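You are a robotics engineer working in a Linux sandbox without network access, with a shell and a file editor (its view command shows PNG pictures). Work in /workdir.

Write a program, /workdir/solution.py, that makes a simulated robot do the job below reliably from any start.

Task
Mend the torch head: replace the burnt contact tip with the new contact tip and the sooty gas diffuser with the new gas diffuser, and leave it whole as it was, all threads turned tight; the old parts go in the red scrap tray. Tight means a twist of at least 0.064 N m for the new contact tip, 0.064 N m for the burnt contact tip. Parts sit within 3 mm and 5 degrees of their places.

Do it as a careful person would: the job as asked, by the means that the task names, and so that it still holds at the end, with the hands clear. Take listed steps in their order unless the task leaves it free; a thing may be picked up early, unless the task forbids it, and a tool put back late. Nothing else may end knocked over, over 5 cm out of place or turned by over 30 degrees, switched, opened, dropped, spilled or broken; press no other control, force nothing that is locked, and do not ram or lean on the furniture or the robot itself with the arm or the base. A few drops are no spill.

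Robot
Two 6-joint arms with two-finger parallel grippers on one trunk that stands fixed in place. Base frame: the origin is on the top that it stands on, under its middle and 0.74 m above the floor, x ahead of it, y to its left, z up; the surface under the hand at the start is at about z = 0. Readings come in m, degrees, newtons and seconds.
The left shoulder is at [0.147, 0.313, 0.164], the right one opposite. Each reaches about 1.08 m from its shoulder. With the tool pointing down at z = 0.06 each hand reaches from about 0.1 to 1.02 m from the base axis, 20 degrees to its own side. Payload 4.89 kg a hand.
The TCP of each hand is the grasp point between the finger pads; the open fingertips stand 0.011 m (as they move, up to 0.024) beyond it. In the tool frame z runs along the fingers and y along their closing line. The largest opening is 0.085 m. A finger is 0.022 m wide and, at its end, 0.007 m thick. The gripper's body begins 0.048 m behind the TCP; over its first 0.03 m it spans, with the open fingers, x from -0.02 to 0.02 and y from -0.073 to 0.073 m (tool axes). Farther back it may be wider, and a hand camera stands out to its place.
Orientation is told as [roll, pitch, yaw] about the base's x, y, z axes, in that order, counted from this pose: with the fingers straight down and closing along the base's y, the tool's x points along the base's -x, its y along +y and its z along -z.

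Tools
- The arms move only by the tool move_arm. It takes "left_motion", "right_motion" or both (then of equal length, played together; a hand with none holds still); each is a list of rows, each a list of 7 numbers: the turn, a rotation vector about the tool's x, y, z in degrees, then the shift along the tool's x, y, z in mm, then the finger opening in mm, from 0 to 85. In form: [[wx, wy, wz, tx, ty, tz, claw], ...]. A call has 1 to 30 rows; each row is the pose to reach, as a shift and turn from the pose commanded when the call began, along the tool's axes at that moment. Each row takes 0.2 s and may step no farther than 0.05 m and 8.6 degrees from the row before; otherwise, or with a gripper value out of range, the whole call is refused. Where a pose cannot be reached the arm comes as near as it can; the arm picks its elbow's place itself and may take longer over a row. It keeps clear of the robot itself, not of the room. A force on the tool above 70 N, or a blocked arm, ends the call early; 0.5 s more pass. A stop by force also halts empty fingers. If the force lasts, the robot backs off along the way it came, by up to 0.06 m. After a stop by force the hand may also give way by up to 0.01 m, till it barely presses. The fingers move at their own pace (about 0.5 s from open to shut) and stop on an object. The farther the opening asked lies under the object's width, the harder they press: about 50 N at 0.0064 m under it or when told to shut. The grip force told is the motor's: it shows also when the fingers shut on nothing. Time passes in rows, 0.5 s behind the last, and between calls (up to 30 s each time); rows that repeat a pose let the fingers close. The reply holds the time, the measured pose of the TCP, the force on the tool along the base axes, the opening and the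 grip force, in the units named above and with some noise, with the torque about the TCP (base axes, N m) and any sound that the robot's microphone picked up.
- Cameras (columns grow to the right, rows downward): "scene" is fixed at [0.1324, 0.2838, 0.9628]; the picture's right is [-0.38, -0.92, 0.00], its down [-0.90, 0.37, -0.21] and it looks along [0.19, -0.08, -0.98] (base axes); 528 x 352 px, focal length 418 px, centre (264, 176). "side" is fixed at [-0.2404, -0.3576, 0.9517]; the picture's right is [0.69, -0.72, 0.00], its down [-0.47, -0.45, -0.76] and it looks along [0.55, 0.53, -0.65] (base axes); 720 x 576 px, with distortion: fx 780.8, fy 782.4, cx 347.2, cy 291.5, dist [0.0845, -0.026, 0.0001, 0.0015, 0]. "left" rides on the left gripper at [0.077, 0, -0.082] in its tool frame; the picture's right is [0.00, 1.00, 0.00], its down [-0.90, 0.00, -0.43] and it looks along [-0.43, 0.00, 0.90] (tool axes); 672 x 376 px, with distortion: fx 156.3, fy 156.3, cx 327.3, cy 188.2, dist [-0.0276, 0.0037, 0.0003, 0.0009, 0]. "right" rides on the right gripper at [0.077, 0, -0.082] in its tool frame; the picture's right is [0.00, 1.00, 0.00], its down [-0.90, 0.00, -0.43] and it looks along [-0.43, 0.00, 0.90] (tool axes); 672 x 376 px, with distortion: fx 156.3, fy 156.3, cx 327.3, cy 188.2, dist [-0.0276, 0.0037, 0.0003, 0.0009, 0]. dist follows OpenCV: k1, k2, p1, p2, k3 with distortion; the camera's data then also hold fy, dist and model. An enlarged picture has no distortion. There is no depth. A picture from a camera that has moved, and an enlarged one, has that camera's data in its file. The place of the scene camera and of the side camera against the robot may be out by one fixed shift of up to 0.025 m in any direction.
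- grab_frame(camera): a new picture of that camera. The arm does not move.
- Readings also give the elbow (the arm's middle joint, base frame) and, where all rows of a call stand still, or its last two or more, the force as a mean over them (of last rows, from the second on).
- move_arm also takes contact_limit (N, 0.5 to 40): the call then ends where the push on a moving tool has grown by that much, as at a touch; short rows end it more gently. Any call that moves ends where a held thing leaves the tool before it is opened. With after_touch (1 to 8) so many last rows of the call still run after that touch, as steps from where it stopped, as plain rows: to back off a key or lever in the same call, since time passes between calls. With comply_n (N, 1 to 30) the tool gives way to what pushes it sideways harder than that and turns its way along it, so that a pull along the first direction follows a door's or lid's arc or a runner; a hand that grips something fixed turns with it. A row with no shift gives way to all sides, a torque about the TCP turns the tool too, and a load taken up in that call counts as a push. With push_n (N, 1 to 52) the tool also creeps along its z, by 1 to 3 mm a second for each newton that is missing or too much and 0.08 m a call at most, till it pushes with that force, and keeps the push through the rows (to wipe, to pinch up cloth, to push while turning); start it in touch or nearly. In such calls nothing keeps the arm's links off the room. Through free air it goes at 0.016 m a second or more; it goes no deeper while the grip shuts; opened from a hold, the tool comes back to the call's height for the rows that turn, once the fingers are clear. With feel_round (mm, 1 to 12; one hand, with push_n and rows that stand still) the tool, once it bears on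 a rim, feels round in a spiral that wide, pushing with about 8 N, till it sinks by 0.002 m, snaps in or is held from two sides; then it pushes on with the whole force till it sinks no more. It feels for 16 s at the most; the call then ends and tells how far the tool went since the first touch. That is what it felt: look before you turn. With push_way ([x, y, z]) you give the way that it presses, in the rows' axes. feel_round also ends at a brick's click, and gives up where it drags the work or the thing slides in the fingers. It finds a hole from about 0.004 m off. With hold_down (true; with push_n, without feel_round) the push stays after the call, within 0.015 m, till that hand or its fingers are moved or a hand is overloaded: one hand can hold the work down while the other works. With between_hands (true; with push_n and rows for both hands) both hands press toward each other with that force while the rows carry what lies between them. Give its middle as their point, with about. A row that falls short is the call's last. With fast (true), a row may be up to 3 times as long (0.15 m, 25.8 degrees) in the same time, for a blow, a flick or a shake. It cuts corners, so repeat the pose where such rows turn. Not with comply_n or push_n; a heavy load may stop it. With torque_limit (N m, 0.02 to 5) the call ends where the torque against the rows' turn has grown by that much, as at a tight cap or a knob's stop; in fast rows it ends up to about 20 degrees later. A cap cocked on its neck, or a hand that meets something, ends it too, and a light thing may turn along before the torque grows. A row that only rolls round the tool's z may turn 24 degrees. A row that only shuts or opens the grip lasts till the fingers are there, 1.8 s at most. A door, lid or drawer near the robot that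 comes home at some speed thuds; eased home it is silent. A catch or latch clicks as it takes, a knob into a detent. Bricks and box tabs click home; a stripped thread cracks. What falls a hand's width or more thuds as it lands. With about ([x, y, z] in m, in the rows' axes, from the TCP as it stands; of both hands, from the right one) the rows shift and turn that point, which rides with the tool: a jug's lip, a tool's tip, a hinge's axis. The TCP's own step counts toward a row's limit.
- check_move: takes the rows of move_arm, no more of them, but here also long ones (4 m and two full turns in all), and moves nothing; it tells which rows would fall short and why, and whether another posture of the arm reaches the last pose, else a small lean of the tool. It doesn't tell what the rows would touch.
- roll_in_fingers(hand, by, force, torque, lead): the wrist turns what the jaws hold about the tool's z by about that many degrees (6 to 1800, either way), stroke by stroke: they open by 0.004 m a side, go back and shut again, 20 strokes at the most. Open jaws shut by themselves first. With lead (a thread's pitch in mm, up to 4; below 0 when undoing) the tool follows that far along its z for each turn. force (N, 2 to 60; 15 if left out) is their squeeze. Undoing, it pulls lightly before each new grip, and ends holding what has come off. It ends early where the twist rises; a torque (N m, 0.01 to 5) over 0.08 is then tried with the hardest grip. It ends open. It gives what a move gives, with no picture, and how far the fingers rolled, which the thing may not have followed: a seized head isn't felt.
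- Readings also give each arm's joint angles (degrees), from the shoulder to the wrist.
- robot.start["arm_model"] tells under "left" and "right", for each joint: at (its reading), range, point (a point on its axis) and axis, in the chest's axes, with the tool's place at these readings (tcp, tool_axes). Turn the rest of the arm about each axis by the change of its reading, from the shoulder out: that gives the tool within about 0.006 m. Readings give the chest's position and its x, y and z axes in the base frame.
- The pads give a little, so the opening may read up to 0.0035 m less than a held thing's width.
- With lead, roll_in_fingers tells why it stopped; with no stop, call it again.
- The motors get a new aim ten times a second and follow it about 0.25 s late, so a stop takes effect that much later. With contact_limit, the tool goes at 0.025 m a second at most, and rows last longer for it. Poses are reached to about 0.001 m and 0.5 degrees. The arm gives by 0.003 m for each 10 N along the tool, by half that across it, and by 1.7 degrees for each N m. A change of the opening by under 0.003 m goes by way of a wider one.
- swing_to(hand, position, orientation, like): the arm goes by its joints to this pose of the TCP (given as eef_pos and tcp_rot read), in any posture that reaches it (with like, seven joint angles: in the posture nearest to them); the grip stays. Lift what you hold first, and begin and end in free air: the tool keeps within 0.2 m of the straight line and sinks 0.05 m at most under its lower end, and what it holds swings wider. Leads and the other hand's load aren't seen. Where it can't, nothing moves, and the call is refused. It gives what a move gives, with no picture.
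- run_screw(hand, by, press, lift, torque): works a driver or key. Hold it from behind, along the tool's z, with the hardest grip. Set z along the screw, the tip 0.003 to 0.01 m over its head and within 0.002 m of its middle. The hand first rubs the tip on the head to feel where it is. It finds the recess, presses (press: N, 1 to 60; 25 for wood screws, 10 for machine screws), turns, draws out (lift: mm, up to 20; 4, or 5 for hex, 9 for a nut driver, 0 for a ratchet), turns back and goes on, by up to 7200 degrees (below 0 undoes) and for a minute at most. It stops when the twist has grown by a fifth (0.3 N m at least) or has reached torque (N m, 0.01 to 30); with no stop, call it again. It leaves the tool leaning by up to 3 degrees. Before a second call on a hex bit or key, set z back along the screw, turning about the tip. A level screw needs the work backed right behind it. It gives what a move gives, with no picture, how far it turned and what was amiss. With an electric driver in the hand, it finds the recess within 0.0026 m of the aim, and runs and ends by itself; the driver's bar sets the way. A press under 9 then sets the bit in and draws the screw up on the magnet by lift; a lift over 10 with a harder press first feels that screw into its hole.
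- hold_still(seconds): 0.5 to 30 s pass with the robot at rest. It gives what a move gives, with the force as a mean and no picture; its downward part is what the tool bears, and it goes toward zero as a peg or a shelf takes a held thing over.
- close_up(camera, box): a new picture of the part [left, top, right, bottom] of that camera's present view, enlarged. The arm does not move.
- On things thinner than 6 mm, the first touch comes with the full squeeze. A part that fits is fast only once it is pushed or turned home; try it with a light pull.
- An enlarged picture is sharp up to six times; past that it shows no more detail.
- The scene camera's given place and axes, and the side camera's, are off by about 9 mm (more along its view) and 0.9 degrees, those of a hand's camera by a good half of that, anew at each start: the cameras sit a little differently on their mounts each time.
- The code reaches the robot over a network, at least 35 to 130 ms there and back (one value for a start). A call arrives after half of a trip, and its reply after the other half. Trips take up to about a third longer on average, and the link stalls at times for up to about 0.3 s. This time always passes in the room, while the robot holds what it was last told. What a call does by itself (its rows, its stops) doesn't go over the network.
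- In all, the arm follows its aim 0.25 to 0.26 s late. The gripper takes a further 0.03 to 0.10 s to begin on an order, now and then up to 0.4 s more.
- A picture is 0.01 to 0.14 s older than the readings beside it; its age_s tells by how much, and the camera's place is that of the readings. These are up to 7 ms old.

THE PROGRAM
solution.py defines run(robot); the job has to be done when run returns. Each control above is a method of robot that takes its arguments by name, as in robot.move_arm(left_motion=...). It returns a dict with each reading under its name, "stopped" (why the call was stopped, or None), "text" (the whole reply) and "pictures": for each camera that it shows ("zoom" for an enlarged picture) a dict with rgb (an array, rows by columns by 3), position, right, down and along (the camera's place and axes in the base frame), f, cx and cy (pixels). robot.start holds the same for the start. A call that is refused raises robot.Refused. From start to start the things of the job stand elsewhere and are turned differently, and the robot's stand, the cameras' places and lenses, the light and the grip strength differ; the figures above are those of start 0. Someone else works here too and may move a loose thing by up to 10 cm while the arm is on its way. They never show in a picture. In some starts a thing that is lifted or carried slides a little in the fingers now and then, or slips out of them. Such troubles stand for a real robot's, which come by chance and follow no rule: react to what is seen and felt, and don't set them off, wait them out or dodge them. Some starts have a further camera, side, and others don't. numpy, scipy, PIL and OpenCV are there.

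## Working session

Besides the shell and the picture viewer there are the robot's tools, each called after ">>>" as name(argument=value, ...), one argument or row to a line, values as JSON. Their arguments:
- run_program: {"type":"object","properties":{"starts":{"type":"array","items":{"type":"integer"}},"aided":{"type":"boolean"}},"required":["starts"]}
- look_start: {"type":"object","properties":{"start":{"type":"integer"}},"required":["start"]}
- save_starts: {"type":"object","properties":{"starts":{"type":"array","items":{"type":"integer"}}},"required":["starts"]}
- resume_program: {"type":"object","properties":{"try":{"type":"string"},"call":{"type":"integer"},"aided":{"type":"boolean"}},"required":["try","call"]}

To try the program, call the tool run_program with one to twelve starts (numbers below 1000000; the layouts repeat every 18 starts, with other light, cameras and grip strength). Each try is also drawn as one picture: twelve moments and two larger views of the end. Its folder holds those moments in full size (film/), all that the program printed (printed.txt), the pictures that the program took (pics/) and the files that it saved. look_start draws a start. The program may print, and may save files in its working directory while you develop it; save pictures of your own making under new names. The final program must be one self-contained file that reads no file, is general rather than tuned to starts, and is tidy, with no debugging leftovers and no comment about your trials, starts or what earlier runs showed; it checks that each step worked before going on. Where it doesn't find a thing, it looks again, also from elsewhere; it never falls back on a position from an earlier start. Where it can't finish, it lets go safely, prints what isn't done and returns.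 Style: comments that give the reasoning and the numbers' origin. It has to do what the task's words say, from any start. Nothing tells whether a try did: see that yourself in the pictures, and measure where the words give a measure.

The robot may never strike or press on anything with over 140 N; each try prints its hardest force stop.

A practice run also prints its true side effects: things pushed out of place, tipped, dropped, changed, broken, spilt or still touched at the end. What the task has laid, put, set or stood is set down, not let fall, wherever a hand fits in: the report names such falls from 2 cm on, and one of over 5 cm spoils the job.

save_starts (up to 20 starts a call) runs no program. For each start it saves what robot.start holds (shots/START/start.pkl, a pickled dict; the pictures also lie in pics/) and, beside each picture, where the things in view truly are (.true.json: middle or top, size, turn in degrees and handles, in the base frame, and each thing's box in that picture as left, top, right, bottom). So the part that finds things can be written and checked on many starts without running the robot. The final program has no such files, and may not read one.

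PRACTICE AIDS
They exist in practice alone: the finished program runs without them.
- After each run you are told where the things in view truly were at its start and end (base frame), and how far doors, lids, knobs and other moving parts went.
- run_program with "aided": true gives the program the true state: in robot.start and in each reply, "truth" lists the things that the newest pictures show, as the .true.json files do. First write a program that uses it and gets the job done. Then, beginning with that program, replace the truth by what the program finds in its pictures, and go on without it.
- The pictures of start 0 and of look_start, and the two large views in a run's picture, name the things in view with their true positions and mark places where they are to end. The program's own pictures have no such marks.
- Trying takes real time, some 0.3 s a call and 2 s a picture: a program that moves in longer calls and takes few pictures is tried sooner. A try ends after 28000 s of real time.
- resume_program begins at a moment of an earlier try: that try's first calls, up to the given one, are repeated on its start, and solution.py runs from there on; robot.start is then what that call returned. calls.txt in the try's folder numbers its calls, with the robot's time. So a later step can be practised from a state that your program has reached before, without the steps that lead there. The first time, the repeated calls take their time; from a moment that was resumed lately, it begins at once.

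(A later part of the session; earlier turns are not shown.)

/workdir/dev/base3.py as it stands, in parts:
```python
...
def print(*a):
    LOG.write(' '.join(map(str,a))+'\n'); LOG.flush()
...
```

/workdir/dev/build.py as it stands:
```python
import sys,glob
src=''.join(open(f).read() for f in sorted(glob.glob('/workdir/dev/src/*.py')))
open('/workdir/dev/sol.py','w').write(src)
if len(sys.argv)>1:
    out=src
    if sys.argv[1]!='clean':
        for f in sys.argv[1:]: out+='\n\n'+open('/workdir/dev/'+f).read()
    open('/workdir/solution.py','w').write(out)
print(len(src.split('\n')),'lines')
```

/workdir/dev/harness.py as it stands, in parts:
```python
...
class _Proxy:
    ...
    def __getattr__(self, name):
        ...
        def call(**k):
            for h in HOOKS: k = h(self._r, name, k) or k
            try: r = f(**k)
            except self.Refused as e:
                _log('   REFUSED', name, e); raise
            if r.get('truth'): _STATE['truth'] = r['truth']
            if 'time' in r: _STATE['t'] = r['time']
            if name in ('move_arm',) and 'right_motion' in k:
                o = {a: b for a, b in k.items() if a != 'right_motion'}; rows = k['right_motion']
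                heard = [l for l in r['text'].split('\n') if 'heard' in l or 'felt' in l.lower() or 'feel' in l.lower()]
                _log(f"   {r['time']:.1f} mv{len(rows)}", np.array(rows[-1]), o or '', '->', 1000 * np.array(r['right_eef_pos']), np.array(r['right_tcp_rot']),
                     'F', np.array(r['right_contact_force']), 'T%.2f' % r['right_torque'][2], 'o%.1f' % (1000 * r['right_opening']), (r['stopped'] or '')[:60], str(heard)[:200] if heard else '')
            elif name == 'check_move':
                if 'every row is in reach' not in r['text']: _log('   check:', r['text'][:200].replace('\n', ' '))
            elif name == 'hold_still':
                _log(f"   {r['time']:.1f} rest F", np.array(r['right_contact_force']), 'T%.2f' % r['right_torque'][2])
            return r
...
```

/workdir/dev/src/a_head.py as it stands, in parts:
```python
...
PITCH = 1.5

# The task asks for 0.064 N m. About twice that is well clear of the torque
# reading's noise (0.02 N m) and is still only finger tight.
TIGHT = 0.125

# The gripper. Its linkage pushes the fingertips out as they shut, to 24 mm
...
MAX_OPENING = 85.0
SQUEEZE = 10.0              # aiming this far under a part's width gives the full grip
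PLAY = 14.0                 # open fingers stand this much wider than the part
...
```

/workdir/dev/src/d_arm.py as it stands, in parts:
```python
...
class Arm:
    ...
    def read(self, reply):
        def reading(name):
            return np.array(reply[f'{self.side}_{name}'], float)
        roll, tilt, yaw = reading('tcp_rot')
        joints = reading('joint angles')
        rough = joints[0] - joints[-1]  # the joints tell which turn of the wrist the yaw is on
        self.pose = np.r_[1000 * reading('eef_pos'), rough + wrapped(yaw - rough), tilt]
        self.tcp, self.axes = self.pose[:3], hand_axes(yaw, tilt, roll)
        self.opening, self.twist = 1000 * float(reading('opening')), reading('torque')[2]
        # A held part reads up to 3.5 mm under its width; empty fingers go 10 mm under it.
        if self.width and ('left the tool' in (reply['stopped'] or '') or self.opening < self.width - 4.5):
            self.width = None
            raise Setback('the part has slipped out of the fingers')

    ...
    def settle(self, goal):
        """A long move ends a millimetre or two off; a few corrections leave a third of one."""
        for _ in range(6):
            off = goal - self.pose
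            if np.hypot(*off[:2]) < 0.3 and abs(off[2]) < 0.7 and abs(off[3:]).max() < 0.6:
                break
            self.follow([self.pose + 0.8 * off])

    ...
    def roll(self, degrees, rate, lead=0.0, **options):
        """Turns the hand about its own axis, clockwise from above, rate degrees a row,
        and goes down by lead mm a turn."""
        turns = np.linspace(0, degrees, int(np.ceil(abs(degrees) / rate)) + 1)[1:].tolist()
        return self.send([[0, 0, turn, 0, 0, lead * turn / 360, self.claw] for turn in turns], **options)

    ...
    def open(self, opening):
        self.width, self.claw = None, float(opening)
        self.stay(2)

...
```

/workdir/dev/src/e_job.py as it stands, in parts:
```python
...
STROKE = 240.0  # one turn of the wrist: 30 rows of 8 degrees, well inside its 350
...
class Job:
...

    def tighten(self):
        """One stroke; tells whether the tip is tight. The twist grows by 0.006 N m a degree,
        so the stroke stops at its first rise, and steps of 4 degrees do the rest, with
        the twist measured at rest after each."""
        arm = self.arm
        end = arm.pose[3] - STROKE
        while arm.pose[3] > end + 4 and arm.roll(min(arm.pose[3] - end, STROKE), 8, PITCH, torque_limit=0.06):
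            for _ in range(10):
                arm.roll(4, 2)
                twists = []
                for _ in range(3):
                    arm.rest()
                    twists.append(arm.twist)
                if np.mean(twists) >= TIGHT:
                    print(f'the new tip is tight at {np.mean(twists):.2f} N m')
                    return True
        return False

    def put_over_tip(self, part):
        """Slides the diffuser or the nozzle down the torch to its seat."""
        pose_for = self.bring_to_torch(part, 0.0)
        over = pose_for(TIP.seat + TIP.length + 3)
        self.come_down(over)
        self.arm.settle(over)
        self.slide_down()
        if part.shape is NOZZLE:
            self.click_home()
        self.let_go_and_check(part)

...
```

```bash
cd /workdir; f() { sed 's/  */ /g' | sed "s/{'torque_limit': /TL/; s/{'contact_limit': /CL/" | cut -c1-175; }; awk '/attempt pull the nozzle/,/attempt take the sooty/' runs/015_start0/log.txt | f; echo; awk '/match_in_hand #14/,/match_on_torch #15/' runs/015_start0/log.txt | f;  awk '/match_in_hand #17/,/match_on_torch #18/' runs/015_start0/log.txt | f
```

```text
== attempt pull the nozzle off nozzle t=40
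 find nozzle t=40
 43.4 mv9 [ 0.1 0.1 0.1 -53.8 74.6 160.3 85. ] -> [383.6 195.1 218.2] [-0.4 0.1 0.1] F [0.6 0.8 0.4] T0.04 o85.3 
 44.4 rest F [ 0.5 0.4 -0.1] T-0.01
 match_on_torch #2 shot8 nozzle met 0.87 like 0.49 c [384.4 195. 144.9] axis [-0. -0. 1.] err [-0.6 0. 1.9] tilt 0 (0.3s)
 46.2 mv2 [ 0. 0. 0. 0. 0. 0. 41.] -> [383.5 195.3 218. ] [-0.2 0.3 -0.2] F [-0.2 -0.2 0.3] T-0.01 o40.8 
 47.8 mv4 [ -0.2 -0.3 -0.2 -1.5 -0.3 -12. 41. ] -> [385.5 194.6 229.8] [ 0.3 0.1 -0.2] F [-0.1 0.7 0. ] T-0.01 o40.8 
 48.6 mv1 [ 0.3 -0.1 -0.2 0.4 0.4 0. 41. ] -> [384.8 195.2 230.8] [-0.4 -0.2 0.3] F [-0.7 0.1 -0.6] T-0.01 o40.8 
 49.4 mv1 [-0.4 0.2 0.2 -0.2 -0.1 0.8 41. ] -> [384.5 195.1 229.3] [ 0.3 0.2 -0.2] F [-0.8 -0.1 0.5] T0.03 o40.8 
 50.1 mv1 [ 0.3 -0.2 -0.2 -0.4 -0. -0.4 41. ] -> [386.1 194.6 230.4] [-0.1 -0.1 0.1] F [ 0.1 -0.1 -1.1] T0.01 o40.8 
 50.9 mv1 [-0.1 0.1 0.1 0.9 0.4 0.5 41. ] -> [384.7 195.1 230.1] [-0.1 -0.1 0.1] F [-1. 0.4 1.1] T0.01 o40.8 
 51.7 mv1 [-0.1 0.1 0.1 -0.3 -0. 0.2 41. ] -> [384.7 195.1 230.1] [-0.1 -0.1 0.1] F [ 0.6 -0.6 -0.3] T0.04 o40.8 
 52.5 mv1 [-0.1 0.1 0.1 -0.3 -0. 0.2 41. ] -> [384.7 195.1 230.1] [-0.1 -0.1 0.1] F [ 0.1 -1.1 0.5] T-0.02 o40.8 
 55.6 mv12 [-0.1 -0. -0. 0.1 0.1 55.1 41. ] CL4.0} -> [385.1 195.3 174.6] [-0.1 -0.1 0.1] F [ 0.1 -0.1 0.6] T0.00 o40.8 
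 58.1 mv10 [-0.1 -0. -0. 0. 0. 24.6 41. ] CL4.0} -> [384.7 195.3 149.7] [0.6 0.2 0.1] F [ 0.3 0.2 -0.1] T0.02 o40.8 
 58.9 mv1 [ 0.6 -0.2 0.1 -0.3 -0.2 -0.2 41. ] -> [385. 195.4 150.2] [-0.3 0. -0.2] F [ 0. -0.4 -0.8] T-0.01 o40.8 
 59.7 mv1 [-0.3 -0. -0.2 -0. -0.3 0.2 41. ] -> [384.6 195.4 149.8] [ 0.1 -0.2 -0.2] F [ 0.2 0.2 -0.1] T0.01 o40.8 
 60.5 mv1 [ 0.1 0.2 -0.2 -0.3 -0.3 -0.2 41. ] -> [385.3 195.2 150.1] [-0.3 0. 0.3] F [ 0.2 0.5 -0.1] T-0.02 o40.8 
 61.2 mv1 [-0.3 0. 0.2 0.2 -0.1 0.1 41. ] -> [385.1 195.2 150.1] [ 0.3 0.3 -0.2] F [ 0.5 -0.5 0.8] T0.00 o40.8 
 grip nozzle t=61
 62.8 mv4 [ 0. 0. 0. 0. 0. 0. 17.] -> [385.2 194.9 150.4] [ 0.3 0.3 -0.2] F [-1.4 -1. 1.3] T-0.02 o27.1 
 held [ 0.2 -0. -45.1] [-0.01 0. 1. ]
 64.6 mv6 [ 0.3 0. 0. 0.1 0.1 -10. 17. ] -> [385.2 195.3 159.6] [ 0. 0.1 -0.2] F [ 0.3 -1. -3.5] T0.04 o27.1 
 68.8 mv18 [ -0. 0. 0. 0.1 0. -68.5 17. ] -> [384.7 194. 228.4] [ 0. 0.1 -0.2] F [ 0.4 0.2 -1.4] T0.02 o27.1 ['heard: pop']
== attempt set the nozzle aside nozzle t=69
 pick_up nozzle t=69
 put_down t=69
 first_in_reach t=69
 chose [225.1 195.1 47.1 0. 0.3] (1.0s)
 72.8 mv13 [ 0. 0.2 -0.2 159.4 0.5 93.6 17. ] -> [224.6 195.8 135.9] [ 0. 0.1 -0.2] F [-0.9 0.3 -0.5] T0.02 o27.1 
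 73.9 rest F [ 0.8 0.7 -0.5] T0.01
 match_in_hand #3 shot9 nozzle met 0.67 like 0.00 c [-0. 0.1 -6.7] axis [-0.01 0. 1. ] err [-0.2 -0.4 0.9] tilt 0 (0.2s)
 75.0 mv1 [ 0. 0.2 -0.2 -0.2 -0.4 -0. 17. ] -> [225.6 195.4 136.1] [0.2 0.6 0.3] F [-0.5 0. -0.3] T0.03 o27.1 
 75.8 mv1 [ 0.2 -0.2 0.2 0.4 -0.3 0.4 17. ] -> [225.2 195. 135.8] [-0.5 0.3 -0.2] F [ 0.4 -0.6 0. ] T0.00 o27.1 
 78.6 mv11 [-0.5 0. 0. -0.3 0.5 53.7 17. ] CL4.0} -> [225.3 195.5 82. ] [ 0. 0.1 -0.2] F [ 0.1 -0.2 -1.1] T-0.01 o27.1 
 79.4 mv1 [ 0. 0.2 -0.2 0.2 -0.4 0. 17. ] -> [225.5 195.3 81.7] [0.2 0.6 0.3] F [-0.5 0. -1.1] T0.00 o27.1 
 80.2 mv1 [ 0.2 -0.2 0.2 0.3 -0.2 -0.2 17. ] -> [224.8 194.7 82.2] [ 0. 0.1 -0.2] F [ 0.1 -0.3 -0.5] T-0.06 o27.1 
 80.9 mv1 [ 0. 0.2 -0.2 -0.2 0.3 0.2 17. ] -> [224.8 194.7 82.3] [ 0. 0.1 -0.2] F [-0.2 -0.5 -0.4] T0.00 o27.1 
 81.7 mv1 [ 0. 0.2 -0.2 -0.2 0.3 0.2 17. ] -> [225. 194.6 81.9] [0.2 0.6 0.3] F [ 0.2 -1.2 -0.9] T0.00 o27.1 
 82.5 mv1 [ 0.2 -0.2 0.2 -0.1 0.4 -0.1 17. ] -> [225.2 195.8 81.8] [ 0. 0.1 -0.2] F [ 0.3 -0.8 -1.1] T0.03 o27.1 
 83.4 mv1 [ 0. 0.2 -0.2 0.1 -0.6 -0.2 17. ] -> [225.2 195. 81.9] [0. 0.2 0.3] F [ 0.6 -0.9 -0.7] T0.02 o27.1 
 86.0 mv10 [-0. 0. 0. -0.1 0. 24.8 17. ] CL4.0} -> [225.6 195.4 56.5] [0. 0.2 0.3] F [ 0. 0.1 -0.7] T-0.01 o27.1 
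 89.6 mv16 [-0. 0. 0. -0.1 0. 15.4 17. ] CL3} -> [225. 195.6 45.2] [0. 0.2 0.3] F [-0.6 0. 0.3] T-0.02 o27.1 stopped in row 15 (right hand): the force on the tool change 
 release t=90
 90.7 mv2 [ 0. 0. 0. 0. 0. 0. 41.] -> [225. 195.6 45.1] [0. 0.2 0.3] F [ 0.3 -0.4 0.6] T0.01 o41.4 
 92.5 mv5 [ -0. 0. 0. 0. -0. -10. 41.] -> [224.6 194.8 55.4] [0. 0.2 0.3] F [-0.1 -0.5 0.8] T-0.02 o41.4 
 95.5 mv12 [ -0. 0. 0. -0.2 0.8 -69.7 41. ] -> [225.2 195.3 125.2] [0. 0.2 0.3] F [ 0.1 0.3 -0.7] T0.01 o41.4 
== attempt take the sooty diffuser off sooty diffuser t=96

 match_in_hand #14 shot24 new diffuser met 0.73 like 0.69 c [ -0.3 0. -15.1] axis [-0. -0. 1.] err [-0.6 0. 0.2] tilt 1 (0.2s)
 650.7 mv1 [ 0.4 -0.1 -0. -0.5 0.9 0. 10. ] -> [385.1 194.7 231.9] [-0.2 -0.1 0. ] F [ 0. -0.1 0.2] T-0.01 o20.4 
 651.5 mv1 [-0.2 0.1 -0. -0.2 0.3 0.5 10. ] -> [385.1 194.9 230.4] [-0.2 0. 0. ] F [ 0.4 -0.1 -0.9] T-0.03 o20.4 
 652.3 mv1 [-0.2 0. -0. -0.2 0.1 -0.7 10. ] -> [385.5 195.5 231. ] [0.4 0.2 0. ] F [ 0.4 0.1 -0.2] T0.03 o20.4 
 653.1 mv1 [ 0.4 -0.1 -0. 0.2 -0.4 -0.2 10. ] -> [385.4 195. 231.5] [-0.2 -0.1 0. ] F [ 0.5 -0.3 0.5] T-0.02 o20.4 
 655.5 mv9 [-0.2 -0. -0. 0. 0.1 22.1 10. ] CL4.0} -> [385.1 195.8 209.4] [-0.2 0. 0. ] F [-0.2 0.1 -0.2] T0.03 o20.4 
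 656.3 mv1 [-0.2 0. -0. -0.2 -0.6 -0. 10. ] -> [386.3 195.6 209.7] [0.5 0.2 0. ] F [ 0.5 -0.4 -0.7] T0.00 o20.4 
 657.3 mv1 [ 0.5 -0.1 -0. 0.8 -0.4 0.2 10. ] -> [386.1 194.4 208.4] [-0.2 -0.1 0. ] F [ 0. 0.6 -0.1] T0.01 o20.4 
 658.0 mv1 [-0.2 0.1 -0. 0.6 0.5 -0.8 10. ] -> [385.1 194.8 209.6] [-0.2 -0.1 0. ] F [ 0. 0. -0.3] T-0.01 o20.4 
 659.0 mv1 [-0.2 0.1 -0. -0.2 0.2 0.1 10. ] -> [385.1 194.8 209.5] [-0.2 0. 0. ] F [-0.3 0.5 -1.1] T-0.01 o20.4 
 659.8 mv1 [-0.2 0. -0. -0.2 0.2 0. 10. ] -> [385.1 194.7 209.5] [0.5 0.2 0. ] F [-0.2 0.4 -0.5] T0.04 o20.4 
 660.6 mv1 [ 0.5 -0.1 -0. -0.2 0.3 0. 10. ] -> [385.6 195.8 209.3] [-0.2 0. 0. ] F [-0.6 0.1 -1. ] T0.02 o20.4 
 slide_down t=661
 665.2 mv20 [-0.2 0. -0. -0. 0.1 29.7 10. ] CL4.0} -> [385.7 196.3 179.9] [-0.2 -0.1 0. ] F [ 0.3 -0.3 -0.3] T0.01 o20.4 
 669.2 mv19 [-0.2 0.1 -0. 0.1 -0.4 28.5 10. ] CL4.0} -> [385. 195.1 156.8] [0.4 0.2 0. ] F [ 0.1 -0.5 0. ] T0.01 o20.4 stopped in row 17 (right hand): the force on the tool ch
 release t=669
 670.4 mv2 [ 0. 0. 0. 0. 0. 0. 34.] -> [385. 195.1 156.7] [0.5 0.2 0. ] F [-0.6 -1. 0.1] T0.00 o34.3 
 672.1 mv5 [ 0.5 0. -0. 0. 0.1 -10. 34. ] -> [384.9 195.1 167.2] [-0.2 0. 0. ] F [ 0.2 -0.4 -0.1] T-0.01 o34.3 
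 674.5 mv9 [ -0.2 0.2 -0. -0.1 -0.2 -53.5 34. ] -> [385.5 194.7 220.7] [0. 0.4 0. ] F [-0.3 -0.5 -0.2] T0.02 o34.3 
 675.5 mv2 [-0. -0.4 -0. 0.5 0.4 0.7 34. ] -> [385.2 194.6 219.7] [-0.2 -0.1 0. ] F [ 0.2 -0.4 0.6] T-0.04 o34.3 
 676.6 rest F [ 0. 0. -0.2] T-0.01
 match_on_torch #15 shot25 new diffuser met 0.88 like 0.85 c [383.9 195.5 142.9] axis [0. 0. 1.] err [-1.1 -0.5 1.9] tilt 0 (0.3s)
 match_in_hand #17 shot27 nozzle met 0.72 like 0.02 c [ 0.2 -0.1 -7.4] axis [-0. -0. 1.] err [-0.1 -0.1 0.3] tilt 1 (0.2s)
 716.6 mv1 [ 0.2 0.1 0.1 0.7 -0.7 -0. 17. ] -> [385. 194.6 238.2] [ 0.2 -0.1 0.1] F [-0.1 0.3 -1. ] T0.02 o27.1 
 717.4 mv1 [ 0.2 0.1 0.1 0.1 0.4 0.4 17. ] -> [384. 194.6 237.8] [-0.3 0.1 0.1] F [-0.2 -1. -0.9] T0.02 o27.1 
 718.2 mv1 [-0.3 -0.1 0.1 -0.7 0.4 0.1 17. ] -> [385.3 195.3 237.5] [ 0.2 -0.1 -0.4] F [ 0.2 0.2 -1.9] T0.01 o27.1 
 719.0 mv1 [ 0.2 0.1 -0.3 0.4 -0.2 -0.2 17. ] -> [385.5 195.4 238.2] [ 0.2 -0.1 0.1] F [-0.7 0.7 -0.4] T0.01 o27.1 
 719.7 mv1 [ 0.2 0.1 0.1 0.5 -0.3 0.4 17. ] -> [385.1 194.5 237.9] [-0.3 0.1 0.1] F [ 0.8 0.7 -1.7] T-0.02 o27.1 
 720.5 mv1 [-0.3 -0.1 0.1 0.2 0.4 0.2 17. ] -> [385.1 194.5 237.9] [-0.3 0.1 0.1] F [ 0. 0.4 -1.1] T0.01 o27.1 
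 721.3 mv1 [-0.3 -0.1 0.1 0.2 0.4 -0. 17. ] -> [385.2 195.4 238.2] [0.4 0.4 0.1] F [ 0.1 -0.2 -0.3] T0.00 o27.1 
 722.1 mv1 [ 0.4 -0.3 0.1 0.3 -0.3 0.2 17. ] -> [384.1 194.8 237.9] [ 0.2 -0.1 -0.4] F [ 0.3 0.5 -0.6] T-0.03 o27.1 
 722.9 mv1 [ 0.2 0.1 -0.3 -0.6 0.2 0. 17. ] -> [384.2 195.9 237.6] [-0.3 0.1 0.1] F [ 0.2 0.4 -1.2] T0.03 o27.1 
 723.6 mv1 [-0.3 -0.1 0.1 -0.5 -0.7 -0.2 17. ] -> [384.9 194.6 237.6] [ 0.2 -0.1 0.1] F [ 0.1 0.2 -1. ] T0.03 o27.1 
 724.5 mv1 [ 0.2 0.1 0.1 0. 0.4 -0.2 17. ] -> [385.4 195.5 238.4] [-0.3 0.1 0.1] F [ 0.1 -0.5 -0.1] T0.00 o27.1 
 725.2 mv1 [-0.3 -0.1 0.1 0.4 -0.4 0.4 17. ] -> [384.8 194.6 238.2] [ 0.2 -0.1 0.1] F [ 0.1 -0.4 -2.4] T-0.03 o27.1 
 727.0 mv6 [ 0.2 -0. -0. 0. -0. 12.5 17. ] CL4.0} -> [384.5 194.4 224.7] [ 0.2 -0.1 0.1] F [ 0. 0.5 -1.3] T0.02 o27.1 
 727.8 mv1 [ 0.2 0.1 0.1 -0.3 0.5 -0.8 17. ] -> [385.1 195.4 225.8] [-0.3 0.1 -0.4] F [-0.6 -0.7 -0.2] T-0.02 o27.1 
 728.6 mv1 [-0.3 -0.1 -0.3 0.2 -0.3 0.1 17. ] -> [384.8 194.8 226.3] [-0.3 0.1 0.1] F [ 0.7 0.5 -0.4] T0.00 o27.1 
 slide_down t=729
 733.2 mv20 [-0.3 -0. -0. -0.1 0.2 29.9 17. ] CL4.0} -> [384.9 195.4 195.8] [ 0.2 -0.1 0.1] F [ 0.9 0.2 -1.4] T-0.02 o27.1 
 737.8 mv20 [ 0.2 0.2 0. 0.2 -0.7 29.2 17. ] CL4.0} -> [384.8 194.4 167.1] [0.4 0.4 0.1] F [-0.3 0.6 0.1] T-0.02 o27.1 
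 739.2 mv14 [ 0.4 -0.3 -0. -0.2 0.3 21.4 17. ] CL4.0} -> [384.7 195. 163.7] [-0.3 0.1 0.1] F [-0.2 0.7 -3.7] T0.01 o27.1 stopped in row 4 (right hand): the force on the tool c
 743.5 mv3 [ 0. 0. 0. 0. 0. 0. 17.] {'push_n': 6, 'feel_round': 2} -> [384.8 194.7 157.1] [0.1 0.3 0.1] F [0.9 0.2 0.3] T-0.03 o27.1 stopped in row 3 (right hand): it sank and
 744.8 mv8 [ 0.1 0. 0. -0.1 -0. 11.4 17. ] CL4.0} -> [384.8 194.7 157.1] [0.1 0.2 0.1] F [-0.4 0.4 0.1] T-0.03 o27.1 stopped in row 3 (right hand): the force on the tool chang
 click_home t=745
 748.4 mv14 [ 0.1 0. 0. -0. -0. 13.4 17. ] CL14} -> [384.9 195. 151.1] [0.1 0.2 0.1] F [0.6 0.8 0.9] T0.02 o27.1 stopped in row 14 (right hand): the force on the tool change [
 749.8 mv4 [ 0. 0. 0. 0. 0. -2. 17.] -> [384.9 195. 151.1] [0.1 0.2 0.1] F [ 0.5 0.5 -6.5] T0.00 o27.1 
 750.6 mv1 [ 0. 0. 0. 0. 0. 2. 17.] -> [384.9 195. 151.1] [0.1 0.2 0.1] F [-1. -0.5 -0.1] T0.02 o27.1 
 release t=751
 751.8 mv2 [ 0. 0. 0. 0. 0. 0. 41.] -> [384.8 195. 151.1] [0.1 0.2 0.1] F [ 0.9 -0.1 -0.2] T0.03 o41.0 
 753.5 mv5 [ 0.1 0. -0. 0. 0. -10. 41. ] -> [385. 195. 159.5] [0.1 0.2 0.1] F [ 0.3 -0.2 1.4] T-0.04 o41.0 
 756.5 mv12 [ 0.1 0. -0. 0.4 0.1 -71.6 41. ] -> [384.9 195.4 232.5] [-0.4 0.4 0.1] F [ 0.1 0.1 -0.3] T0.00 o41.0 
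 757.5 mv2 [-0.4 -0.4 0.1 -0.2 -0.3 4.5 41. ] -> [386. 195.1 228.3] [-0.1 -0.2 0.1] F [ 0. -0.6 -0.3] T0.02 o41.0 
 758.6 rest F [ 0.4 0.7 -0.2] T-0.03
 match_on_torch #18 shot28 nozzle met 0.90 like 0.64 c [384.3 194.8 144.7] axis [-0. -0. 1.] err [-0.7 -0.2 1.7] tilt 0 (0.4s)
```

```bash
cd /workdir
python3 - <<'EOF'
def edit(p,pairs):
    s=open(p).read()
    for a,b in pairs:
        assert s.count(a)==1,(p,s.count(a),a)
        s=s.replace(a,b)
    open(p,'w').write(s)
edit('dev/src/a_head.py',[('''# The task asks for 0.064 N m. About twice that is well clear of the torque
# reading's noise (0.02 N m) and is still only finger tight.
TIGHT = 0.125
''','''# The task asks for 0.064 N m. A mean of three torque readings is good to 0.01 N m,
# so this is safely over it, and under the 0.15 N m or so at which the pads slip.
TIGHT = 0.105
'''),('SQUEEZE = 10.0              #','SQUEEZE = 12.0              #')])
edit('dev/src/d_arm.py',[('''        """A long move ends a millimetre or two off; a few corrections leave a third of one."""
        for _ in range(6):
            off = goal - self.pose
            if np.hypot(*off[:2]) < 0.3 and abs(off[2]) < 0.7 and abs(off[3:]).max() < 0.6:
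''','''        """A long move ends a millimetre or two off; a correction or two leave half of one."""
        for _ in range(8):
            off = goal - self.pose
            if np.hypot(*off[:2]) < 0.55 and abs(off[2]) < 1.0 and abs(off[3:]).max() < 0.7:
'''),('empty fingers go 10 mm under it','empty fingers go 12 mm under it')])
s=open('dev/src/e_job.py').read()
i=s.index('    def tighten'); j=s.index('    def put_over_tip')
s=s[:i]+'''    def tighten(self):
        """One stroke; tells whether the tip is tight. The twist builds up over the last 30
        degrees, so the stroke stops at its first rise and goes on in measured steps."""
        arm = self.arm
        end = arm.pose[3] - STROKE
        while arm.pose[3] > end + 4 and arm.roll(min(arm.pose[3] - end, STROKE), 8, PITCH, torque_limit=0.06):
            twists = [0.0, 0.0]
            for _ in range(14):
                arm.roll(3, 3)
                twists.append(arm.twist)
                if np.mean(twists[-3:]) >= TIGHT:
                    print(f'the new tip is tight at {np.mean(twists[-3:]):.2f} N m')
                    return True
        return False

'''+s[j:]
open('dev/src/e_job.py','w').write(s)
edit('dev/harness.py',[("'o%.1f' % (1000 * r['right_opening']),","'o%.1f g%.0f' % (1000 * r['right_opening'], r['right_grip_force']),")])
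EOF
python3 dev/build.py harness.py
cat > /tmp/L.sh <<'EOF'
#!/bin/bash
# outline of a run's log
grep -v "^   " /workdir/runs/$1/log.txt | grep -v -E "first_in|  bench|^ (release|pick_up|tighten|find_tray)" | sed 's/  */ /g' | cut -c1-150
EOF
cat > /tmp/D.sh <<'EOF'
#!/bin/bash
# detail of a run's log between two sim times
awk -v a=$2 -v b=$3 '/^   [0-9]/{t=$1} t>=a && t<=b' /workdir/runs/$1/log.txt | sed 's/  */ /g' | sed "s/{'torque_limit': /TL/; s/{'contact_limit': /CL/; s/(right hand)//" | cut -c1-${4:-175}
EOF
chmod +x /tmp/L.sh /tmp/D.sh
```

```text
1464 lines
```

>>> run_program(
  starts=[13,16,7,10],
  aided=true,
)

```text
start 13: the program ran to its end; ended at 2294 s after 1217 calls; force stops 0; side effects: none; picture: runs/018_start13/film.png
truly, at the start (base frame, m): new gas diffuser middle [0.211, 0.21, 0.014], turned 35.0 degrees; new contact tip middle [0.379, 0.111, 0.028], turned -18.0 degrees; shroud nozzle middle [0.335, 0.145, 0.143], turned -90.0 degrees; burnt contact tip middle [0.335, 0.145, 0.157], turned -90.0 degrees; red scrap tray top [0.3, 0.32, 0.004], turned -113.0 degrees; torch leaflet middle [0.552, 0.207, 0.133], turned -95.0 degrees; wooden tip block middle [0.293, -0.032, 0.007], turned -93.0 degrees
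truly, at the end (base frame, m): new gas diffuser middle [0.211, 0.21, 0.014], turned 35.0 degrees; new contact tip middle [0.296, 0.331, 0.01], turned -115.0 degrees; shroud nozzle middle [0.175, 0.085, 0.038], turned -89.0 degrees; burnt contact tip middle [0.293, 0.353, 0.01], turned 55.0 degrees; sooty gas diffuser middle [0.287, 0.314, 0.018], turned -110.0 degrees; red scrap tray top [0.301, 0.32, 0.004], turned -113.0 degrees; torch leaflet middle [0.552, 0.207, 0.133], turned -95.0 degrees; wooden tip block middle [0.293, -0.032, 0.007], turned -93.0 degrees; red scrap tray middle [0.301, 0.32, 0.011], turned -113.0 degrees
 something outside); the commanded pose is now the measured one
screw the new tip in: stopped in row 5 (right hand): the arm was blocked (forearm on something outside); the commanded pose is now the measured one
screw the new tip in: stopped in row 5 (right hand): the arm was blocked (forearm on something outside); the commanded pose is now the measured one
screw the new tip in: stopped in row 1 (right hand): the arm was blocked (forearm on something outside); the commanded pose is now the measured one
put the part down: stopped in row 5 (right hand): the arm was blocked (forearm on something outside); the commanded pose is now the measured one
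put the part down: stopped in row 5 (right hand): the arm was blocked (forearm on something outside); the commanded pose is now the measured one
put the part down: stopped in row 5 (right hand): the arm was blocked (forearm on something outside); the commanded pose is now the measured one
put the part down: stopped in row 5 (right hand): the arm was blocked (forearm on something outside); the commanded pose is now the measured one
put the part down: stopped in row 1 (right hand): the arm was blocked (forearm on something outside); the commanded pose is now the measured one
put the part down: stopped in row 5 (right hand): the arm was blocked (forearm on something outside); the commanded pose is now the measured one
put the part down: stopped in row 5 (right hand): the arm was blocked (forearm on something outside); the commanded pose is now the measured one
put the part down: stopped in row 1 (right hand): the arm was blocked (forearm on something outside); the commanded pose is now the measured one
put the sooty diffuser in the tray: the hand met something on its way down
put the burnt tip in the tray: the burnt tip does not show from close by
put the burnt tip in the tray: the burnt tip does not show from close by
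put the burnt tip in the tray: the burnt tip does not show from close by
put the burnt tip in the tray: the burnt tip does not show from close by
put the burnt tip in the tray: the burnt tip does not show from close by
put the burnt tip in the tray: the burnt tip does not show from close by
put the burnt tip in the tray: the burnt tip does not show from close by
put the burnt tip in the tray: the burnt tip does not show from close by
not done: screw the new tip in
not done: put the new diffuser on
not done: click the nozzle on
not done: put the burnt tip in the tray
sim 2294 s, real 3942 s, 374 pictures

start 16: the program ran to its end; ended at 670 s after 408 calls; force stops 0; side effects: none; picture: runs/018_start16/film.png
truly, at the start (base frame, m): new gas diffuser middle [0.097, 0.031, 0.014], turned -84.0 degrees; new contact tip middle [0.46, 0.182, 0.02], turned -34.0 degrees; shroud nozzle middle [0.385, 0.095, 0.143], turned -90.0 degrees; burnt contact tip middle [0.385, 0.095, 0.157], turned -90.0 degrees; red scrap tray top [0.365, 0.31, 0.004], turned -66.0 degrees; torch leaflet middle [0.606, 0.089, 0.133], turned -85.0 degrees; wooden tip block middle [0.395, -0.059, 0.007], turned -108.0 degrees
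truly, at the end (base frame, m): new gas diffuser middle [0.385, 0.095, 0.141], turned -80.0 degrees; new contact tip middle [0.385, 0.095, 0.157], turned -139.0 degrees; shroud nozzle middle [0.385, 0.095, 0.143], turned -90.0 degrees; burnt contact tip middle [0.357, 0.332, 0.024], turned 45.0 degrees; sooty gas diffuser middle [0.367, 0.308, 0.018], turned -60.0 degrees; red scrap tray top [0.365, 0.31, 0.004], turned -66.0 degrees; torch leaflet middle [0.606, 0.089, 0.133], turned -85.0 degrees; wooden tip block middle [0.395, -0.059, 0.007], turned -108.0 degrees; red scrap tray middle [0.365, 0.31, 0.011], turned -66.0 degrees
the new tip is tight at 0.13 N m
done: the torch head is mended and the old parts are in the tray
sim 670 s, real 856 s, 35 pictures

start 7: the program ran to its end; ended at 574 s after 339 calls; force stops 0; side effects: none; picture: runs/018_start7/film.png
truly, at the start (base frame, m): new gas diffuser middle [0.131, -0.019, 0.014], turned 53.0 degrees; new contact tip middle [0.402, -0.143, 0.02], turned 163.0 degrees; shroud nozzle middle [0.385, 0.095, 0.143], turned -90.0 degrees; burnt contact tip middle [0.385, 0.095, 0.157], turned -90.0 degrees; red scrap tray top [0.338, 0.274, 0.004], turned -110.0 degrees; torch leaflet middle [0.62, 0.139, 0.133], turned -89.0 degrees; red scrap tray middle [0.338, 0.274, 0.011], turned -110.0 degrees
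truly, at the end (base frame, m): new gas diffuser middle [0.385, 0.095, 0.141], turned -81.0 degrees; new contact tip middle [0.385, 0.095, 0.157], turned -32.0 degrees; shroud nozzle middle [0.385, 0.095, 0.143], turned -90.0 degrees; burnt contact tip middle [0.319, 0.255, 0.024], turned 45.0 degrees; sooty gas diffuser middle [0.339, 0.273, 0.018], turned -96.0 degrees; red scrap tray top [0.338, 0.274, 0.004], turned -110.0 degrees; red scrap tray middle [0.338, 0.274, 0.011], turned -110.0 degrees; torch leaflet middle [0.62, 0.139, 0.133], turned -89.0 degrees; wooden tip block middle [0.33, -0.087, 0.007], turned -111.0 degrees
the new tip is tight at 0.12 N m
done: the torch head is mended and the old parts are in the tray
sim 574 s, real 715 s, 33 pictures

start 10: the program ran to its end; ended at 2811 s after 1454 calls; force stops 0; side effects: none; picture: runs/018_start10/film.png
truly, at the start (base frame, m): new gas diffuser middle [0.278, -0.024, 0.014], turned -149.0 degrees; new contact tip middle [0.356, 0.016, 0.02], turned 109.0 degrees; shroud nozzle middle [0.335, 0.195, 0.143], turned -90.0 degrees; burnt contact tip middle [0.335, 0.195, 0.157], turned -90.0 degrees; red scrap tray top [0.337, 0.407, 0.004], turned -85.0 degrees; red scrap tray middle [0.337, 0.407, 0.011], turned -85.0 degrees; wooden tip block middle [0.299, 0.049, 0.007], turned -63.0 degrees
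truly, at the end (base frame, m): new gas diffuser middle [0.335, 0.195, 0.141], turned 165.0 degrees; new contact tip middle [0.335, 0.195, 0.157], turned -57.0 degrees; shroud nozzle middle [0.335, 0.195, 0.143], turned -89.0 degrees; burnt contact tip middle [0.361, 0.228, 0.014], turned -46.0 degrees; sooty gas diffuser middle [0.336, 0.407, 0.018], turned -90.0 degrees; red scrap tray top [0.337, 0.407, 0.004], turned -85.0 degrees; wooden tip block middle [0.299, 0.049, 0.007], turned -63.0 degrees; torch leaflet middle [0.549, 0.24, 0.133], turned -98.0 degrees
put the burnt tip in the tray: the part has slipped out of the fingers
put the burnt tip in the tray: the fingers shut to 28.1 mm on a part of 40 mm
put the burnt tip in the tray: the fingers shut to 27.9 mm on a part of 40 mm
put the burnt tip in the tray: the fingers shut to 28.1 mm on a part of 40 mm
put the burnt tip in the tray: the fingers shut to 28.0 mm on a part of 40 mm
put the burnt tip in the tray: not found: burnt tip
put the burnt tip in the tray: the fingers shut to 27.5 mm on a part of 40 mm
put the burnt tip in the tray: the fingers shut to 27.7 mm on a part of 40 mm
the new tip is tight at 0.11 N m
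put the burnt tip in the tray: not found: burnt tip
put the burnt tip in the tray: not found: burnt tip
put the burnt tip in the tray: not found: burnt tip
put the burnt tip in the tray: the fingers shut to 28.1 mm on a part of 40 mm
put the burnt tip in the tray: the burnt tip does not show from close by
put the burnt tip in the tray: the hand finds no room there
put the burnt tip in the tray: the hand finds no room there
put the burnt tip in the tray: the hand finds no room there
not done: put the burnt tip in the tray
sim 2811 s, real 4920 s, 432 pictures
```

```bash
cd /workdir; /tmp/L.sh 018_start13 | awk '/screw the new tip/{f=1} f' | head -70
```

```text
== attempt screw the new tip in new tip t=300
 screw_in new tip t=300
 find new tip t=300
 chose [379.8 111.4 114. -0. 0. ] (3.5s)
 match_resting #10 shot20 new tip met 0.66 like 0.48 c [379.2 111.5 28. ] axis [-0. -0. 1.] err [ 0.2 0.5 -0. ] tilt 0 (2.1s)
 chose [379.2 86.2 43. -90. 55. ] (9.0s)
 grip new tip t=326
 held [ 14.6 0. -40.7] [-0.82 -0. 0.57]
 put_down t=332
 chose [ 440. -115. 37.2 -0. 55.2] (2.2s)
 SETBACK the part has slipped out of the fingers
 recover t=338
 screw_in new tip t=341
 find new tip t=341
 match_on_torch #11 shot21 new tip met 0.37 like 0.00 c [335.9 144.2 174.4] axis [0. 0. 1.] err [-118.1 168.2 168.4] tilt 90 (0.2s)
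 survey t=345
 match_resting #12 shot23 new tip met 0.84 like 0.73 c [454.3 -23.7 6. ] axis [ 0.86 -0.51 -0. ] err [0.3 0.3 0. ] tilt 90 (2.5s)
 chose [454.3 -23.7 116. 0. 0. ] (2.2s)
 match_resting #13 shot24 new tip met 0.76 like 0.66 c [453.8 -23.9 6. ] axis [ 0.87 -0.5 -0. ] err [-0.2 0.1 -0. ] tilt 90 (2.3s)
 chose [447.8 -34.4 27. 60.1 -15. ] (3.0s)
 grip new tip t=378
 SETBACK the fingers shut to 28.0 mm on a part of 40 mm
 recover t=380
 screw_in new tip t=386
 find new tip t=386
 chose [453.8 -23.9 116. 0. 0. ] (0.8s)
 match_resting #14 shot25 new tip met 0.26 like 0.00 c [467.9 1.8 6. ] axis [-1. 0.06 0. ] err [100.9 -7.2 -0. ] tilt 90 (2.2s)
 survey t=390
 match_resting #15 shot27 new tip met 0.75 like 0.74 c [367.8 9.2 6. ] axis [ 0.89 -0.45 -0. ] err [ 0.8 0.2 -0. ] tilt 90 (2.3s)
 chose [367.8 9.2 108. 90. 0. ] (2.2s)
 match_resting #16 shot28 new tip met 0.71 like 0.71 c [367.1 9.1 5.9] axis [ 0.9 -0.44 -0. ] err [ 0.1 0.1 -0.1] tilt 90 (2.3s)
 chose [366.2 9.5 24.9 -26.3 0. ] (3.2s)
 grip new tip t=425
 held [-19. -0. -18.6] [ 1. 0. -0.01]
 put_down t=432
 chose [ 414.4 -114.1 26.7 -60. -0.3] (1.4s)
 find new tip t=456
 chose [ 414.1 -115.5 108.2 -0. 0. ] (0.9s)
 match_resting #17 shot29 new tip met 0.75 like 0.56 c [ 414.1 -116.1 5.8] axis [ 0.51 -0.86 -0. ] err [ 0.1 -0.1 -0.2] tilt 90 (2.6s)
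 chose [ 419.9 -125.9 27.1 120.5 -32. ] (3.7s)
 grip new tip t=486
 held [ 14.9 0. -34.7] [-0.85 -0. 0.53]
 put_down t=492
 chose [ 436.6 -135. 32.9 -0. 58.2] (3.2s)
 SETBACK stopped in row 3 (right hand): the arm was blocked (forearm on something outside); the commanded pose is now the measured one
 recover t=502
 screw_in new tip t=504
 put_down t=504
 chose [ 436.6 -135. 32.9 -0. 58.2] (1.3s)
 SETBACK stopped in row 5 (right hand): the arm was blocked (forearm on something outside); the commanded pose is now the measured one
 recover t=507
 screw_in new tip t=508
 put_down t=508
 chose [ 436.6 -135. 32.9 -0. 58.2] (0.9s)
 SETBACK stopped in row 5 (right hand): the arm was blocked (forearm on something outside); the commanded pose is now the measured one
 recover t=512
 screw_in new tip t=513
 put_down t=513
 chose [ 436.6 -135. 32.9 -0. 58.2] (1.4s)
 SETBACK stopped in row 5 (right hand): the arm was blocked (forearm on something outside); the commanded pose is now the measured one
 recover t=516
 screw_in new tip t=518
 put_down t=518
 chose [ 436.6 -135. 32.9 -0. 58.2] (1.2s)
 SETBACK stopped in row 5 (right hand): the arm was blocked (forearm on something outside); the commanded pose is now the measured one
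 recover t=521
 SETBACK stopped in row 1 (right hand): the arm was blocked (forearm on something outside); the commanded pose is now the measured one
== attempt put the part down t=523
 put_down t=523
 chose [ 436.6 -135. 32.9 -0. 58.2] (1.2s)
```

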